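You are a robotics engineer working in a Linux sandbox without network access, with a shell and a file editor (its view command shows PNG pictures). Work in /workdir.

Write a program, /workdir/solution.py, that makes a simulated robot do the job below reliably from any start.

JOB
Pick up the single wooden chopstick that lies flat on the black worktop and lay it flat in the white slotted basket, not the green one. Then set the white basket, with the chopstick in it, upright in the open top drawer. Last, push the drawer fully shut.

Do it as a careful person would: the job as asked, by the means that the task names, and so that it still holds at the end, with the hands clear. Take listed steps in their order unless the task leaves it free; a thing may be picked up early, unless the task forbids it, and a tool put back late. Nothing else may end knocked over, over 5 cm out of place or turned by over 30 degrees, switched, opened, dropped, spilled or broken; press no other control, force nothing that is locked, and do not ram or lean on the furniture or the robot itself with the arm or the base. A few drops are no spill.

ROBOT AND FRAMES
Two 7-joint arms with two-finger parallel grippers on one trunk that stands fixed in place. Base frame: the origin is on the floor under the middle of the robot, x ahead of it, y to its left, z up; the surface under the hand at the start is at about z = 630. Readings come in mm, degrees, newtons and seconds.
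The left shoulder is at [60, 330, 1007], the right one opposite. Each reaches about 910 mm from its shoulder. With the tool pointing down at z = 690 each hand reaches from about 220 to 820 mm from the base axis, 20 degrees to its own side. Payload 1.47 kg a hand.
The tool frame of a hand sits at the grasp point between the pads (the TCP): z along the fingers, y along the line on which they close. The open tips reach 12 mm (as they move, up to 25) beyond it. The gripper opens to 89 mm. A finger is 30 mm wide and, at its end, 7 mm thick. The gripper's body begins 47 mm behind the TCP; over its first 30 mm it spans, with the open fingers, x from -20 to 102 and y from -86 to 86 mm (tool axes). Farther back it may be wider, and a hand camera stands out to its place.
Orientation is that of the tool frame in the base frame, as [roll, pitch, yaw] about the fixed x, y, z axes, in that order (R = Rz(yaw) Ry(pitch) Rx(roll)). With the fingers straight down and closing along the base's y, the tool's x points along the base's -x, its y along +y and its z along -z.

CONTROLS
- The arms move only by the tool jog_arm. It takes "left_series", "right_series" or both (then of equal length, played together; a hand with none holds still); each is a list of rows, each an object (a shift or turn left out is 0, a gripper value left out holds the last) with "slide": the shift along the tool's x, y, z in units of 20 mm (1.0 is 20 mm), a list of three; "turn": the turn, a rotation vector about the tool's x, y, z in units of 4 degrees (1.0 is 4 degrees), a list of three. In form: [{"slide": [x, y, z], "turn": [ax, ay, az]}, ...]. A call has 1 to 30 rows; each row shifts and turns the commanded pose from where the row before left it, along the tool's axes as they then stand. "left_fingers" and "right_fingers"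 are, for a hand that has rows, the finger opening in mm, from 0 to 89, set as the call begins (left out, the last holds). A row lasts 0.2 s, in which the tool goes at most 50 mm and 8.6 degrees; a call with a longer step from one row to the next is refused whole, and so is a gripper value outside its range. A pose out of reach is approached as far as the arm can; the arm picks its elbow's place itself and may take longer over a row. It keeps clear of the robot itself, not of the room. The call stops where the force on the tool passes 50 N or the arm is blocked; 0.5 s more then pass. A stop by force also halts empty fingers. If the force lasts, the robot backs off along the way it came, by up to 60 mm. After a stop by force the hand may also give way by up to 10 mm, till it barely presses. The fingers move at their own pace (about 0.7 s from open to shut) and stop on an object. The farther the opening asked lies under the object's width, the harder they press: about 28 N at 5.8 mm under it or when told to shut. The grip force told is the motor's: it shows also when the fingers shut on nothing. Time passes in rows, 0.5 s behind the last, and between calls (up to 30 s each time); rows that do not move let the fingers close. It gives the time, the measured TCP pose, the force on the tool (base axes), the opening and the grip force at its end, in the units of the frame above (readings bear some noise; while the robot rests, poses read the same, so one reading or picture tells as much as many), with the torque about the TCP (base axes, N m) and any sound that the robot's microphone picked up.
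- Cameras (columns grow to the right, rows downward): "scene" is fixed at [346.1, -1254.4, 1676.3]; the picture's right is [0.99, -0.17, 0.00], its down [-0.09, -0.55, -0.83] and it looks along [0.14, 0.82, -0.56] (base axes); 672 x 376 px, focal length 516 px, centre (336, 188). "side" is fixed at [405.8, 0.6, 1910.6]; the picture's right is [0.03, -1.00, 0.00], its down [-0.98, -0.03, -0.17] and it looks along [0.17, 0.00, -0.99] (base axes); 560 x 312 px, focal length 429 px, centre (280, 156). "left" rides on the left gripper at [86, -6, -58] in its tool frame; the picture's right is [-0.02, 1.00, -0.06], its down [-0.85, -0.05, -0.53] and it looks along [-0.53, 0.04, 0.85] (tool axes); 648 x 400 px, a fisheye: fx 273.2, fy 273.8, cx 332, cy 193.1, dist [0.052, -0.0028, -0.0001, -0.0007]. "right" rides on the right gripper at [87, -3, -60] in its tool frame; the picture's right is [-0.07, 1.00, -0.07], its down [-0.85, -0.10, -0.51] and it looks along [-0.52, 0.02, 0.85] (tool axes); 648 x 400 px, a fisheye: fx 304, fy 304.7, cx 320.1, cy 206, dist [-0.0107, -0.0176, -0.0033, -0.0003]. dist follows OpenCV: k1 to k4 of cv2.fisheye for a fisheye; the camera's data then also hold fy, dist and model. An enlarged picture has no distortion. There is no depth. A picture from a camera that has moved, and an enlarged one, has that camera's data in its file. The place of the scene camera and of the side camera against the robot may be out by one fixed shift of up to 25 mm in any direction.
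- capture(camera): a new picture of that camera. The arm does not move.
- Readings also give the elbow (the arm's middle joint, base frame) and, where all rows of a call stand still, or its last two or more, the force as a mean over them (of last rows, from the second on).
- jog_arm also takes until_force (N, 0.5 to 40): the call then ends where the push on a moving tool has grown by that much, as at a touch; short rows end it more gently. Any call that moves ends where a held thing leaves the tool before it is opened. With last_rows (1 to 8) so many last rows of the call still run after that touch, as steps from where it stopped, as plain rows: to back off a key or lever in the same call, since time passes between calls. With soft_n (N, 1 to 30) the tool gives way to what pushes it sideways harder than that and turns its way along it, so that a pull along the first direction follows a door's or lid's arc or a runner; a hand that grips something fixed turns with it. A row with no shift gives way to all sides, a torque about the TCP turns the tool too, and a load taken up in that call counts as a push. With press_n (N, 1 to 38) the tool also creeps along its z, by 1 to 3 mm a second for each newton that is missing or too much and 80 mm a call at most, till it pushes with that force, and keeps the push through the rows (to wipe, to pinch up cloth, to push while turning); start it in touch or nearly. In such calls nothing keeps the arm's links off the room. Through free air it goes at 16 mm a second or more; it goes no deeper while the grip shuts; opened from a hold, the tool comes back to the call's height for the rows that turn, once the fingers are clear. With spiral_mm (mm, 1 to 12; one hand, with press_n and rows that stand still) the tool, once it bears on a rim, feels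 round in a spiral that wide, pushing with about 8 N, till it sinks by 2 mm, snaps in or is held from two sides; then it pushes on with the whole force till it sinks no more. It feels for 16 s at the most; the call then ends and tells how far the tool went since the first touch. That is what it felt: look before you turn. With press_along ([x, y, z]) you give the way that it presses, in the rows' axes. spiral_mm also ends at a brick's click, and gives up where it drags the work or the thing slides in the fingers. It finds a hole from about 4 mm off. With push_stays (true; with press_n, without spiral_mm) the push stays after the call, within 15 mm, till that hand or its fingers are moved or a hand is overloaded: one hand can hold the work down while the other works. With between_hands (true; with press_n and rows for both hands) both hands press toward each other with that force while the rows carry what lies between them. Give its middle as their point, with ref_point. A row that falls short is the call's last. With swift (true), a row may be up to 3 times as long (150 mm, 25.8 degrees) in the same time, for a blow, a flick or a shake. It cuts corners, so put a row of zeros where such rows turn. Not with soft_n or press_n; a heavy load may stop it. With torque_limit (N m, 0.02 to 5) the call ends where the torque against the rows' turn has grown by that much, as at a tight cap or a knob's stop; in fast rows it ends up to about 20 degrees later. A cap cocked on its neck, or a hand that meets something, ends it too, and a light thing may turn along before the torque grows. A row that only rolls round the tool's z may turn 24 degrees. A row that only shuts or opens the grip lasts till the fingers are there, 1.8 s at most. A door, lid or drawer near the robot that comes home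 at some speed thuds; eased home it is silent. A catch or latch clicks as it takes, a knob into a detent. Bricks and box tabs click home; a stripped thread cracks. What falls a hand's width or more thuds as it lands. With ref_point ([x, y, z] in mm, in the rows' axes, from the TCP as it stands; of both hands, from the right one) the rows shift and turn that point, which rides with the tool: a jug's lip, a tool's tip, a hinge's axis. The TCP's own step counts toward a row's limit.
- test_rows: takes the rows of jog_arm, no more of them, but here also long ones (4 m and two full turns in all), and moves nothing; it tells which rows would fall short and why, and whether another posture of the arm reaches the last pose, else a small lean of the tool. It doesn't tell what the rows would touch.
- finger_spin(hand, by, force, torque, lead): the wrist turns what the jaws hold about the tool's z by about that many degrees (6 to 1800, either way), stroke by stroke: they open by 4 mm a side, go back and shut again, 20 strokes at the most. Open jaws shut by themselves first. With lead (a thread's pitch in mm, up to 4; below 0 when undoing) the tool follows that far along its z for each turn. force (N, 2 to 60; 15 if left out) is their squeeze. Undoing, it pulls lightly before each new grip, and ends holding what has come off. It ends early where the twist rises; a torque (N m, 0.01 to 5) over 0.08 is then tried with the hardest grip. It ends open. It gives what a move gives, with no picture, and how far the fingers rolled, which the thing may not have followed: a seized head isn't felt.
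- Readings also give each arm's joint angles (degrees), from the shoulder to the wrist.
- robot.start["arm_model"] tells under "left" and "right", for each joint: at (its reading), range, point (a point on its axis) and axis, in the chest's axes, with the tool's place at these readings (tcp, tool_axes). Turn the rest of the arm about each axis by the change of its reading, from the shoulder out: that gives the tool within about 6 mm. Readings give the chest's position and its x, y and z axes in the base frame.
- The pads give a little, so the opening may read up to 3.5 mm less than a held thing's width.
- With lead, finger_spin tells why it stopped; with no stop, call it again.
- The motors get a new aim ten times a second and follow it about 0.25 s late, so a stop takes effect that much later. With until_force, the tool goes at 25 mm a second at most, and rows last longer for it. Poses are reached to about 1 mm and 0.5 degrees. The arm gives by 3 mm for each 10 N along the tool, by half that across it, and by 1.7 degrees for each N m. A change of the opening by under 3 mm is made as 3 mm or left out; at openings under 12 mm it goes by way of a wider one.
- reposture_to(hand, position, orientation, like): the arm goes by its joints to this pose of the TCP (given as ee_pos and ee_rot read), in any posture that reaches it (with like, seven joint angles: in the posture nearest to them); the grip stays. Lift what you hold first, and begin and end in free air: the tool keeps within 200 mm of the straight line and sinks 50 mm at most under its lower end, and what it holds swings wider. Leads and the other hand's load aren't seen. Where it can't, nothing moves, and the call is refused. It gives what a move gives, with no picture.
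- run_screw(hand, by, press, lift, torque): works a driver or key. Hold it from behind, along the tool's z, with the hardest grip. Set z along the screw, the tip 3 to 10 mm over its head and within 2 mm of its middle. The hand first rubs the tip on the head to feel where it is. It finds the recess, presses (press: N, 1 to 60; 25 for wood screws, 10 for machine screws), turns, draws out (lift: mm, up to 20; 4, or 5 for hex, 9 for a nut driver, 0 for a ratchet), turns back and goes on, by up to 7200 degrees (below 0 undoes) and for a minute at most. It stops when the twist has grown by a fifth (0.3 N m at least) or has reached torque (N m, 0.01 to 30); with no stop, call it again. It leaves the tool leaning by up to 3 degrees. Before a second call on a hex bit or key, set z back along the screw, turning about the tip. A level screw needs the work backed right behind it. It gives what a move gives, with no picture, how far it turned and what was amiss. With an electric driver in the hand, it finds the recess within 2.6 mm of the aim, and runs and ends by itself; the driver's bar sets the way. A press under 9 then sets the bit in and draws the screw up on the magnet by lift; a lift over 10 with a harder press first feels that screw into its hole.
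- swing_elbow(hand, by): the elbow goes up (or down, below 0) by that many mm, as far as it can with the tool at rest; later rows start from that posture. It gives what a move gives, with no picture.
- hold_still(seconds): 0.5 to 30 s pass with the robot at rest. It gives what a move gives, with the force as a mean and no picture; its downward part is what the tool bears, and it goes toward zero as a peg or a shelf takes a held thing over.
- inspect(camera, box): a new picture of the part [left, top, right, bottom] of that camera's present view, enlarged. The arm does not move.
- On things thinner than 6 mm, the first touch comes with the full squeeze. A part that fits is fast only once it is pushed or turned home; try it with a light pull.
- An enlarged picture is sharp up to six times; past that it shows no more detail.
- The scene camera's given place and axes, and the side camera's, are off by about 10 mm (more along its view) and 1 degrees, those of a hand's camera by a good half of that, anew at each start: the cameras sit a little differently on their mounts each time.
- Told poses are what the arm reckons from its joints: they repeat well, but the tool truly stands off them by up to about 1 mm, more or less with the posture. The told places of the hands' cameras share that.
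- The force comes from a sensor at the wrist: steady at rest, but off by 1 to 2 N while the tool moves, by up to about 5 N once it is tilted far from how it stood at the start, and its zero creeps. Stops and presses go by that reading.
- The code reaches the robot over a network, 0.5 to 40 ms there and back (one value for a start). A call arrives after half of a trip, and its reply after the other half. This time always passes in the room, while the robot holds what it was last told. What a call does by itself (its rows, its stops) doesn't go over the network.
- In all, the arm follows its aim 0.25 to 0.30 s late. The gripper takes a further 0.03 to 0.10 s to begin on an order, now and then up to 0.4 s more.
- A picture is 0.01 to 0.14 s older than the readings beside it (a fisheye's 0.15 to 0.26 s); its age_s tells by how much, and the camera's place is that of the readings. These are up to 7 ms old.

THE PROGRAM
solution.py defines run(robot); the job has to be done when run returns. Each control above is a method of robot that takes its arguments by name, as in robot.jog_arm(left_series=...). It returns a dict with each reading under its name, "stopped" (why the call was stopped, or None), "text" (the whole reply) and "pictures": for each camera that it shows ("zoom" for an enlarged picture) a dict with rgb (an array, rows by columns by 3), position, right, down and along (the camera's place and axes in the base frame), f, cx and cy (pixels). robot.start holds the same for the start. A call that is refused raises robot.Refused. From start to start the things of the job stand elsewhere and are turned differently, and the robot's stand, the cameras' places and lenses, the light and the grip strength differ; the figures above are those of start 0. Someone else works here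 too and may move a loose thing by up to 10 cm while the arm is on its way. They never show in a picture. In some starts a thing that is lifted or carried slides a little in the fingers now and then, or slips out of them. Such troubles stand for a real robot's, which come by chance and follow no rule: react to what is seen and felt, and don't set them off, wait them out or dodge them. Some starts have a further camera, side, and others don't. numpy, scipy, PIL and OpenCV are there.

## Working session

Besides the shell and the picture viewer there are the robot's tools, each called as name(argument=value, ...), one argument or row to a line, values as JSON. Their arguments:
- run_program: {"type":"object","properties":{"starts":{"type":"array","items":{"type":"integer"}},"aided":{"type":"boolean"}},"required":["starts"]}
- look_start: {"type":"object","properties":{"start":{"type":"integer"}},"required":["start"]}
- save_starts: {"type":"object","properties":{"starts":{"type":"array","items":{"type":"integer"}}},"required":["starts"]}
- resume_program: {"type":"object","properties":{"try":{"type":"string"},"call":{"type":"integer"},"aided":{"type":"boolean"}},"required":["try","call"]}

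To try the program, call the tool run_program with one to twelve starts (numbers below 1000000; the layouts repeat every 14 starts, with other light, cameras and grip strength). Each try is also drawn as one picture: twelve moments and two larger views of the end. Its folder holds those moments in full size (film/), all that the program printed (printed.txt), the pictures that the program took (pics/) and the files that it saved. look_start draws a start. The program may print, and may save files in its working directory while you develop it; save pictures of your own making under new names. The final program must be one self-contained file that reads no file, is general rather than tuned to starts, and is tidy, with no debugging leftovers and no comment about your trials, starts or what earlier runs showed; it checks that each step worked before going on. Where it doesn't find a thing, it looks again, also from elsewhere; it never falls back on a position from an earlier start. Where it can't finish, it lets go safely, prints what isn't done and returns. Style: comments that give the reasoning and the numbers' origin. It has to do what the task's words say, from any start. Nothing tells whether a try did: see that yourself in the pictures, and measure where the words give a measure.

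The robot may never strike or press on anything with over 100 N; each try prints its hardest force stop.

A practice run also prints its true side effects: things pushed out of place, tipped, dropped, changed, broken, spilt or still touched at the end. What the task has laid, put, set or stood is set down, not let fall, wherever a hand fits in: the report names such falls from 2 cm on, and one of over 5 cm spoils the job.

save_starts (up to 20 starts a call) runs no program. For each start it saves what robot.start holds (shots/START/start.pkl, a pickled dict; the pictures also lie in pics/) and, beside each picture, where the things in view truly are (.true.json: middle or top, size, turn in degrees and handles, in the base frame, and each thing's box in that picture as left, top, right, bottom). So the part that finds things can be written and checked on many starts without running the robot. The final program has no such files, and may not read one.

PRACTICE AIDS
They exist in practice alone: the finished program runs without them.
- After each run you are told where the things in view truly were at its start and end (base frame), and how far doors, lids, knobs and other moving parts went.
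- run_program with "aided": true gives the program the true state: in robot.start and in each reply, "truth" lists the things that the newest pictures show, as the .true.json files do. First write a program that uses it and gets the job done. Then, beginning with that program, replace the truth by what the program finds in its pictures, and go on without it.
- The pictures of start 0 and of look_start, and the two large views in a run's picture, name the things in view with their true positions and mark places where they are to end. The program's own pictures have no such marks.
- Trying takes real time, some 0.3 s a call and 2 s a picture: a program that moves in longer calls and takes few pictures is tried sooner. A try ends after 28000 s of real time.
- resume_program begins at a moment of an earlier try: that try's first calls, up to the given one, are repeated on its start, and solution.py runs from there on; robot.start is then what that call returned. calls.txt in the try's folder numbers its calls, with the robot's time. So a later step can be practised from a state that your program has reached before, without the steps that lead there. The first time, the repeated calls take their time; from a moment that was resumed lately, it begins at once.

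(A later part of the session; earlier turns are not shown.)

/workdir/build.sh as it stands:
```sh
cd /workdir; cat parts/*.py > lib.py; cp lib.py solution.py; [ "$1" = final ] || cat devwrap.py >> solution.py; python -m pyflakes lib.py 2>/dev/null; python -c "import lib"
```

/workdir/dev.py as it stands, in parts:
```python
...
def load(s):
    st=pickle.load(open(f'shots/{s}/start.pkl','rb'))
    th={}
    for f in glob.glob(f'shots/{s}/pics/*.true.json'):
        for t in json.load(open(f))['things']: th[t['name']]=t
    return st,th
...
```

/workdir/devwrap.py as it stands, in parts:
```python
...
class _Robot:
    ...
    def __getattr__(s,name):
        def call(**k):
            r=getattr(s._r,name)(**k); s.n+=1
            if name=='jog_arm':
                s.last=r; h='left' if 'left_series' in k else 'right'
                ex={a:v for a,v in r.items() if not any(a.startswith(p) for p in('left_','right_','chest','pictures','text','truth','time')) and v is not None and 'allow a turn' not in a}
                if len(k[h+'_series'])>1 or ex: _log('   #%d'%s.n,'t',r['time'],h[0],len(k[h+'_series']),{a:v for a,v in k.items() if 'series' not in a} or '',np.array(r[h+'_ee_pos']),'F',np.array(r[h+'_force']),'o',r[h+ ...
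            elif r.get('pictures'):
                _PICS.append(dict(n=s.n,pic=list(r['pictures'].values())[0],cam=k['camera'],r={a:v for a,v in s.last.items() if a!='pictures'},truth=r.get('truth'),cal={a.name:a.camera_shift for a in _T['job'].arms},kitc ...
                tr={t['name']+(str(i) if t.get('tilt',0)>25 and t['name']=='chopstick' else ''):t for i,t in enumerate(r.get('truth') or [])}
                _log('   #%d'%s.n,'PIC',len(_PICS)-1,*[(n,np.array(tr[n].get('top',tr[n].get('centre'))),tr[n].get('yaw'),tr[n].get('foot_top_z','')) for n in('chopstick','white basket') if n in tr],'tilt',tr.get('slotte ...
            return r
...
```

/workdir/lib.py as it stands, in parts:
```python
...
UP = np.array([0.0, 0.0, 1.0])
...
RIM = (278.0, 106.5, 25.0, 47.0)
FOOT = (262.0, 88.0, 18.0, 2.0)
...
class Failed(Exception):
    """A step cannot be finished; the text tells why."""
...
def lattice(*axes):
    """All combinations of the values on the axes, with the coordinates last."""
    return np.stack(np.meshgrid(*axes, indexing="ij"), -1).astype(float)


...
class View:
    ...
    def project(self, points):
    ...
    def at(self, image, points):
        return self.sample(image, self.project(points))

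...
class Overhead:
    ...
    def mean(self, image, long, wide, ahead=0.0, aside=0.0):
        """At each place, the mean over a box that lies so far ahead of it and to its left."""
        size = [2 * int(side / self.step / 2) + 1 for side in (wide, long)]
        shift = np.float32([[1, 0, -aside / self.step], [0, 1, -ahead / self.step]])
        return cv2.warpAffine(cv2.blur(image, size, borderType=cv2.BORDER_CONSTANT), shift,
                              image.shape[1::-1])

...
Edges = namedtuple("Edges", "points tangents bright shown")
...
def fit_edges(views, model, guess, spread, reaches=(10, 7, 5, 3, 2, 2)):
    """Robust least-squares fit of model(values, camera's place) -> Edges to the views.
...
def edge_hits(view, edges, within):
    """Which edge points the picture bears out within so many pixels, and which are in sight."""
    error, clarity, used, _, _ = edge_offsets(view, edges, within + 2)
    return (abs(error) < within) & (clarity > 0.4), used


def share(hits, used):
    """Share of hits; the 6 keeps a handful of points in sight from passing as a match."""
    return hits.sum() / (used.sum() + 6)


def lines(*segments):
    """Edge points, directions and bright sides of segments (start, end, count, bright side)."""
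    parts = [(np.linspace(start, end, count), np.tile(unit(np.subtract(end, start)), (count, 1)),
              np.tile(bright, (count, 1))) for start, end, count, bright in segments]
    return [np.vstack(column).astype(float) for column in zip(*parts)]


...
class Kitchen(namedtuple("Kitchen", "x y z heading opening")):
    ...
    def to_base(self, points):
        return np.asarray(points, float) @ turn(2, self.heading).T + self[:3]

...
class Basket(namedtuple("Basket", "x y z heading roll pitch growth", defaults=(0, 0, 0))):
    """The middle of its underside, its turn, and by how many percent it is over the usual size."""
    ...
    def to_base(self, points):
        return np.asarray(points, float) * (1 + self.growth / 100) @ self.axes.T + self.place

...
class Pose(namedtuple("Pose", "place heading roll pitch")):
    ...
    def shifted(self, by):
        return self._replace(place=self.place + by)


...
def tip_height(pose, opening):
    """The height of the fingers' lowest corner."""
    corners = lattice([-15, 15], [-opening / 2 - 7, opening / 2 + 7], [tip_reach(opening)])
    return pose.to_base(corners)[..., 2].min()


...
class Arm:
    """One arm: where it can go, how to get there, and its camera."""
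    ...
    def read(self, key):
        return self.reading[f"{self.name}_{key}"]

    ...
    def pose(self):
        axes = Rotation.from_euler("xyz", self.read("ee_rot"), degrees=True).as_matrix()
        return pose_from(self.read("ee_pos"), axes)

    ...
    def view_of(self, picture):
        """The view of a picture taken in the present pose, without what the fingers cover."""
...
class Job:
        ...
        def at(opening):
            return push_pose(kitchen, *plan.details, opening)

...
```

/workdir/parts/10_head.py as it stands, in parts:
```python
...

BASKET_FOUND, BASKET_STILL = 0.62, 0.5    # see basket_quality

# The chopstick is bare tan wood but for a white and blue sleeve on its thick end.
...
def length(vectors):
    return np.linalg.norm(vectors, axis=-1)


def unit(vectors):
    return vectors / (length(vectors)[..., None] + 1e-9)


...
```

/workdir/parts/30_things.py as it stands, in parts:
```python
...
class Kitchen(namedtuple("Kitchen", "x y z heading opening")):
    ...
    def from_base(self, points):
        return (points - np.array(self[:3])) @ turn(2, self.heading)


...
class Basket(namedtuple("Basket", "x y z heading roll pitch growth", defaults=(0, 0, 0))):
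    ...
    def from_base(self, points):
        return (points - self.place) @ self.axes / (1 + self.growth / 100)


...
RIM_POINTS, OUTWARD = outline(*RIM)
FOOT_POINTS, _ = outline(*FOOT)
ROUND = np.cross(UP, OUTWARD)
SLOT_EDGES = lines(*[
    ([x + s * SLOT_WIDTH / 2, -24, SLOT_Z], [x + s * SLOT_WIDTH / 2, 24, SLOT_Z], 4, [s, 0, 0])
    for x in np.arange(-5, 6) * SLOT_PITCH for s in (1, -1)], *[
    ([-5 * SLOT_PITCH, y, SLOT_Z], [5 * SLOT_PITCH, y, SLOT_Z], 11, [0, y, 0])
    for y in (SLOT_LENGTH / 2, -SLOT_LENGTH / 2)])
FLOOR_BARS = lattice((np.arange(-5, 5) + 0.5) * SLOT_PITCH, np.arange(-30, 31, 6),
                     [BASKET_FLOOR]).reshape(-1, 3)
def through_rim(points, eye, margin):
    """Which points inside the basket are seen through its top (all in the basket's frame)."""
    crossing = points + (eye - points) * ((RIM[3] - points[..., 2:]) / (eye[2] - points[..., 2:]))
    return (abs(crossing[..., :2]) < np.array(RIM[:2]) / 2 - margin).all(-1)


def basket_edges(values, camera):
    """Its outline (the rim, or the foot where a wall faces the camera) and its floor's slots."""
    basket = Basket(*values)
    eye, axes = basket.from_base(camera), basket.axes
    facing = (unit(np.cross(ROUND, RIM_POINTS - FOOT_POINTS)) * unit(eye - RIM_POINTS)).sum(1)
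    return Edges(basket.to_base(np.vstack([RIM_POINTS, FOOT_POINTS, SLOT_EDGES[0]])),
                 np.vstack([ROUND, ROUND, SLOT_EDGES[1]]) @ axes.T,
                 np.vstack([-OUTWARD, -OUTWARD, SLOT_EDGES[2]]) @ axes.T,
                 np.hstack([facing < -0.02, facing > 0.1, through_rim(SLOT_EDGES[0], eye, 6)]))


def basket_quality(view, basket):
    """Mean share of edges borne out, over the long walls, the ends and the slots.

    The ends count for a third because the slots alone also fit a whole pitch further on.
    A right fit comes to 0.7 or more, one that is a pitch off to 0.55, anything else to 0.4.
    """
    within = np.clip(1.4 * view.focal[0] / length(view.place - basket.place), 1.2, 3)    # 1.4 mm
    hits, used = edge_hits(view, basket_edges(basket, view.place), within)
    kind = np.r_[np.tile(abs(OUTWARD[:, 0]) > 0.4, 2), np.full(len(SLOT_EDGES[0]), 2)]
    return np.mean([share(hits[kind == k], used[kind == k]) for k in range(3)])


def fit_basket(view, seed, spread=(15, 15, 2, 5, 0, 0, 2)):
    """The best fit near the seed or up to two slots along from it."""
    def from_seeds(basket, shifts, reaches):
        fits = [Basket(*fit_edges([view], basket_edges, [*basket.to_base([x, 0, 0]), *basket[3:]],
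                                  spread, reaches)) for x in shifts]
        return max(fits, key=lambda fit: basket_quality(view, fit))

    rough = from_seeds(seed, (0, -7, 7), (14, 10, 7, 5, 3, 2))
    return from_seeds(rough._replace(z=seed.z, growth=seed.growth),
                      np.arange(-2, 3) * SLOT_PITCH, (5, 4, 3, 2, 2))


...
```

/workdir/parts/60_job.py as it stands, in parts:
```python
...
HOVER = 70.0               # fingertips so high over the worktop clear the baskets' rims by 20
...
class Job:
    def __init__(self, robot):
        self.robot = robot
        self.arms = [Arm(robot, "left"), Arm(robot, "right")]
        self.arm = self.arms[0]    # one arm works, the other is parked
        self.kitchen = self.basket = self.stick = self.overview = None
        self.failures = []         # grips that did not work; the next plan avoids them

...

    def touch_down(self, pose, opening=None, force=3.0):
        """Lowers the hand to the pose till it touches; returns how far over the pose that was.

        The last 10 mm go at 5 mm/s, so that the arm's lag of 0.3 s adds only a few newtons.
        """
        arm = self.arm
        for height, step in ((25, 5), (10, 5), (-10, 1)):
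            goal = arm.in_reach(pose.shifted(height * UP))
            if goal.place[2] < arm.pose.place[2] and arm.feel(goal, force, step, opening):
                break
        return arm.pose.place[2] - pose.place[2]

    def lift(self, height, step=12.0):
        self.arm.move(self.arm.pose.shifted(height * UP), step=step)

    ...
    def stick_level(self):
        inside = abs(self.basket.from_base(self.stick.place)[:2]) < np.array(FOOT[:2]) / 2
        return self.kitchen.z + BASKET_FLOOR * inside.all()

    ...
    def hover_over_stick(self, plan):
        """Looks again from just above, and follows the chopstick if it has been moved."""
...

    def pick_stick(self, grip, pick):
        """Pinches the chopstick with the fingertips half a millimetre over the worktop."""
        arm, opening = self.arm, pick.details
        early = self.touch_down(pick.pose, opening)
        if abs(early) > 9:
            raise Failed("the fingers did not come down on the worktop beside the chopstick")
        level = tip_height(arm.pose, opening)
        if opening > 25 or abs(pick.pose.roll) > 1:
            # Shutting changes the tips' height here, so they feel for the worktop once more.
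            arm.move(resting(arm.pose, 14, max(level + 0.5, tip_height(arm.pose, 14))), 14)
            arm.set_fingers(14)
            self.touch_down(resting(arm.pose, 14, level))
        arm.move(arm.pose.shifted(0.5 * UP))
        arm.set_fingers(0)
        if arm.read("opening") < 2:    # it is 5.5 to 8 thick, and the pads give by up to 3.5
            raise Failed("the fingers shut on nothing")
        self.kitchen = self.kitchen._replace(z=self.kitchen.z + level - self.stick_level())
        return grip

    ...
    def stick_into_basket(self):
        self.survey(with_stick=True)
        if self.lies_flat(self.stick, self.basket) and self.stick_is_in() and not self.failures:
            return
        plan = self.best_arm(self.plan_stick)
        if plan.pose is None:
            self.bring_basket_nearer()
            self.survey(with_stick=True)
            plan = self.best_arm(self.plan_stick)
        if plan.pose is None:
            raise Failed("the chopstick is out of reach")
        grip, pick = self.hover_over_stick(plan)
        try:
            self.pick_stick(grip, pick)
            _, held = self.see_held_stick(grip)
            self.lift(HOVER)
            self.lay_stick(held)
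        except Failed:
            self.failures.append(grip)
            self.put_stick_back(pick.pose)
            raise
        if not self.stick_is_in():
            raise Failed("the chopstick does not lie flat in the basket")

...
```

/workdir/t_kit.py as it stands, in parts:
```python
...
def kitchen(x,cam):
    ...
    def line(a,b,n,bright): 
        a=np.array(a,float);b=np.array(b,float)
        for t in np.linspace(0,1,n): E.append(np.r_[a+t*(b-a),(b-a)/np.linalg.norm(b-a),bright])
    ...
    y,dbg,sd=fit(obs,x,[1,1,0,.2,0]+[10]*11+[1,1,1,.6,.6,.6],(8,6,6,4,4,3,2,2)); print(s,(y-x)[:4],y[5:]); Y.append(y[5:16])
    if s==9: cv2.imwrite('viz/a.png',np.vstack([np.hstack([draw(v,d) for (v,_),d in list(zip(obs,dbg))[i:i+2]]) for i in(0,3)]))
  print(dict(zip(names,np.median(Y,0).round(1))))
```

View /workdir/runs/008_start4/film.png

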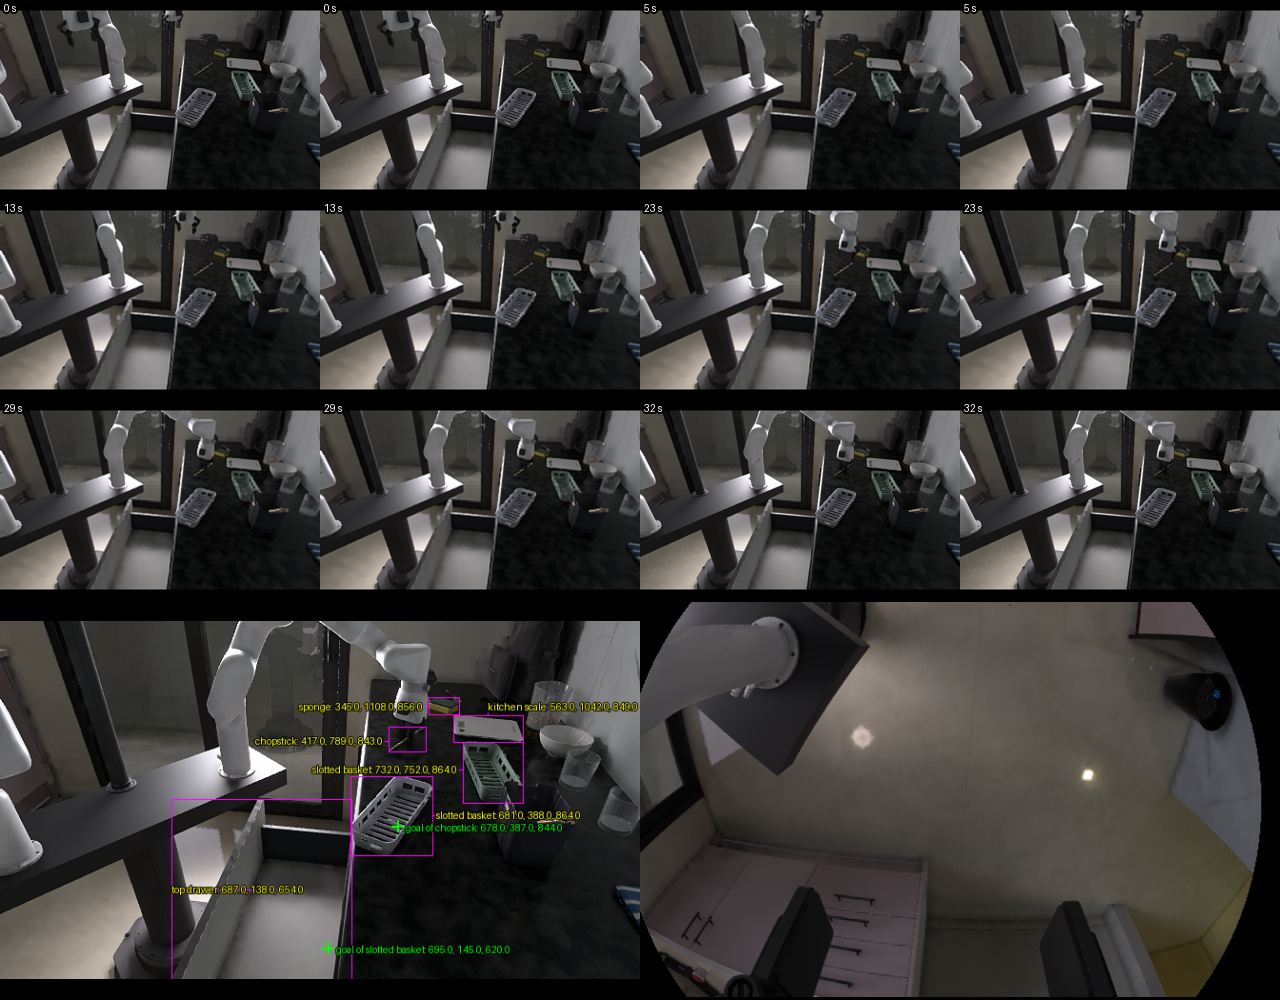

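```bash
cd /workdir; python - <<'E'
p='parts/60_job.py'; s=open(p).read()
s=s.replace('''    def touch_down(self, pose, opening=None, force=3.0):
        """Lowers the hand to the pose till it touches; returns how far over the pose that was.

        The last 10 mm go at 5 mm/s, so that the arm's lag of 0.3 s adds only a few newtons.
        """
        arm = self.arm
        for height, step in ((25, 5), (10, 5), (-10, 1)):
''','''    def touch_down(self, pose, opening=None, force=3.0, doubt=10.0):
        """Lowers the hand to the pose till it touches; returns how far over the pose that was.

        Within doubt of it the hand goes at 5 mm/s, so that its lag of 0.3 s adds little force.
        """
        arm = self.arm
        for height, step in ((doubt + 15, 5), (doubt, 5), (-doubt, 1)):
''')
s=s.replace('''    def pick_stick(self, grip, pick):
        """Pinches the chopstick with the fingertips half a millimetre over the worktop."""
        arm, opening = self.arm, pick.details
        early = self.touch_down(pick.pose, opening)
        if abs(early) > 9:
            raise Failed("the fingers did not come down on the worktop beside the chopstick")
        level = tip_height(arm.pose, opening)
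''','''    def straddle_stick(self, plan):
        """Sets the open fingers on the worktop on both sides of the chopstick.

        The touch tells the worktop's height better than the pictures, which may be 15 off.  A
        wrong height shifts all that is seen aslant, so then the hand goes up and looks again.
        """
        for _ in range(3):
            grip, pick = self.hover_over_stick(plan)
            early = self.touch_down(pick.pose, pick.details, doubt=self.height_doubt)
            if abs(early) > self.height_doubt - 1:
                break
            self.kitchen, self.height_doubt = self.kitchen._replace(z=self.kitchen.z + early), 10.0
            if abs(early) < 2.5:
                return grip, pick
            self.lift(HOVER)
            plan = pick._replace(pose=pick.pose.shifted(early * UP), details=grip)
        self.failures.append(plan.details)
        raise Failed("the fingers did not come down on the worktop beside the chopstick")

    def pick_stick(self, grip, pick):
        """Pinches the chopstick with the fingertips half a millimetre over the worktop."""
        arm, opening = self.arm, pick.details
        level = tip_height(arm.pose, opening)
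''')
s=s.replace('''        self.kitchen = self.kitchen._replace(z=self.kitchen.z + level - self.stick_level())
''','')
s=s.replace("grip, pick = self.hover_over_stick(plan)\n        try:","grip, pick = self.straddle_stick(plan)\n        try:")
s=s.replace("        self.failures = [] ","        self.height_doubt = 22.0   # till the worktop has been touched\n        self.failures = [] ")
open(p,'w').write(s)
p='devwrap.py'; s=open(p).read()
s=s.replace("and 'allow a turn' not in a}","and 'allow a turn' not in a and not a.startswith('stopped in')}\n                if 'stopped' in ex: ex['stopped']=ex['stopped'][11:75]")
open(p,'w').write(s)
E
sh build.sh
```

```text
(no output)
```

run_program(
  starts=[4],
  aided=true,
)

```text
start 4: the program ran to its end; ended at 143 s after 75 calls; force stops 0; side effects: none; picture: runs/009_start4/film.png
truly, at the start (base frame, mm): chopstick middle [417.0, 789.0, 843.0], turned -82.0 degrees; white basket top [678.0, 387.0, 844.0], turned -74.0 degrees; slotted basket middle [681.0, 388.0, 864.0], turned -74.0 degrees; top drawer inside top [695.0, 145.0, 620.0], turned -51.0 degrees; top drawer middle [687.0, 138.0, 654.0], slid to 294.7 (shut 0.0, open 420.0)
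truly, at the end (base frame, mm): chopstick middle [617.0, 111.0, 627.0], turned -54.0 degrees; white basket top [647.0, 131.0, 624.0], turned -53.0 degrees; slotted basket middle [650.0, 133.0, 644.0], turned -53.0 degrees; top drawer inside top [695.0, 145.0, 620.0], turned -51.0 degrees; top drawer middle [687.0, 138.0, 654.0], slid to 294.7 (shut 0.0, open 420.0)
truly, parts that move: top drawer slides from 0 (shut) to 420 (open) mm: 294.7 at the start, 294.7 to 294.7 on the way, 294.7 at the end; kitchen scale tare button slides from 0 (shut) to 2 (open) mm: -0 at the start, -0 to -0 on the way, -0 at the end; middle drawer slides from 0 (shut) to 420 (open) mm: 0 at the start, 0 to 0 on the way, 0 at the end
basket_into_drawer the basket with the chopstick was not seen in the drawer
```

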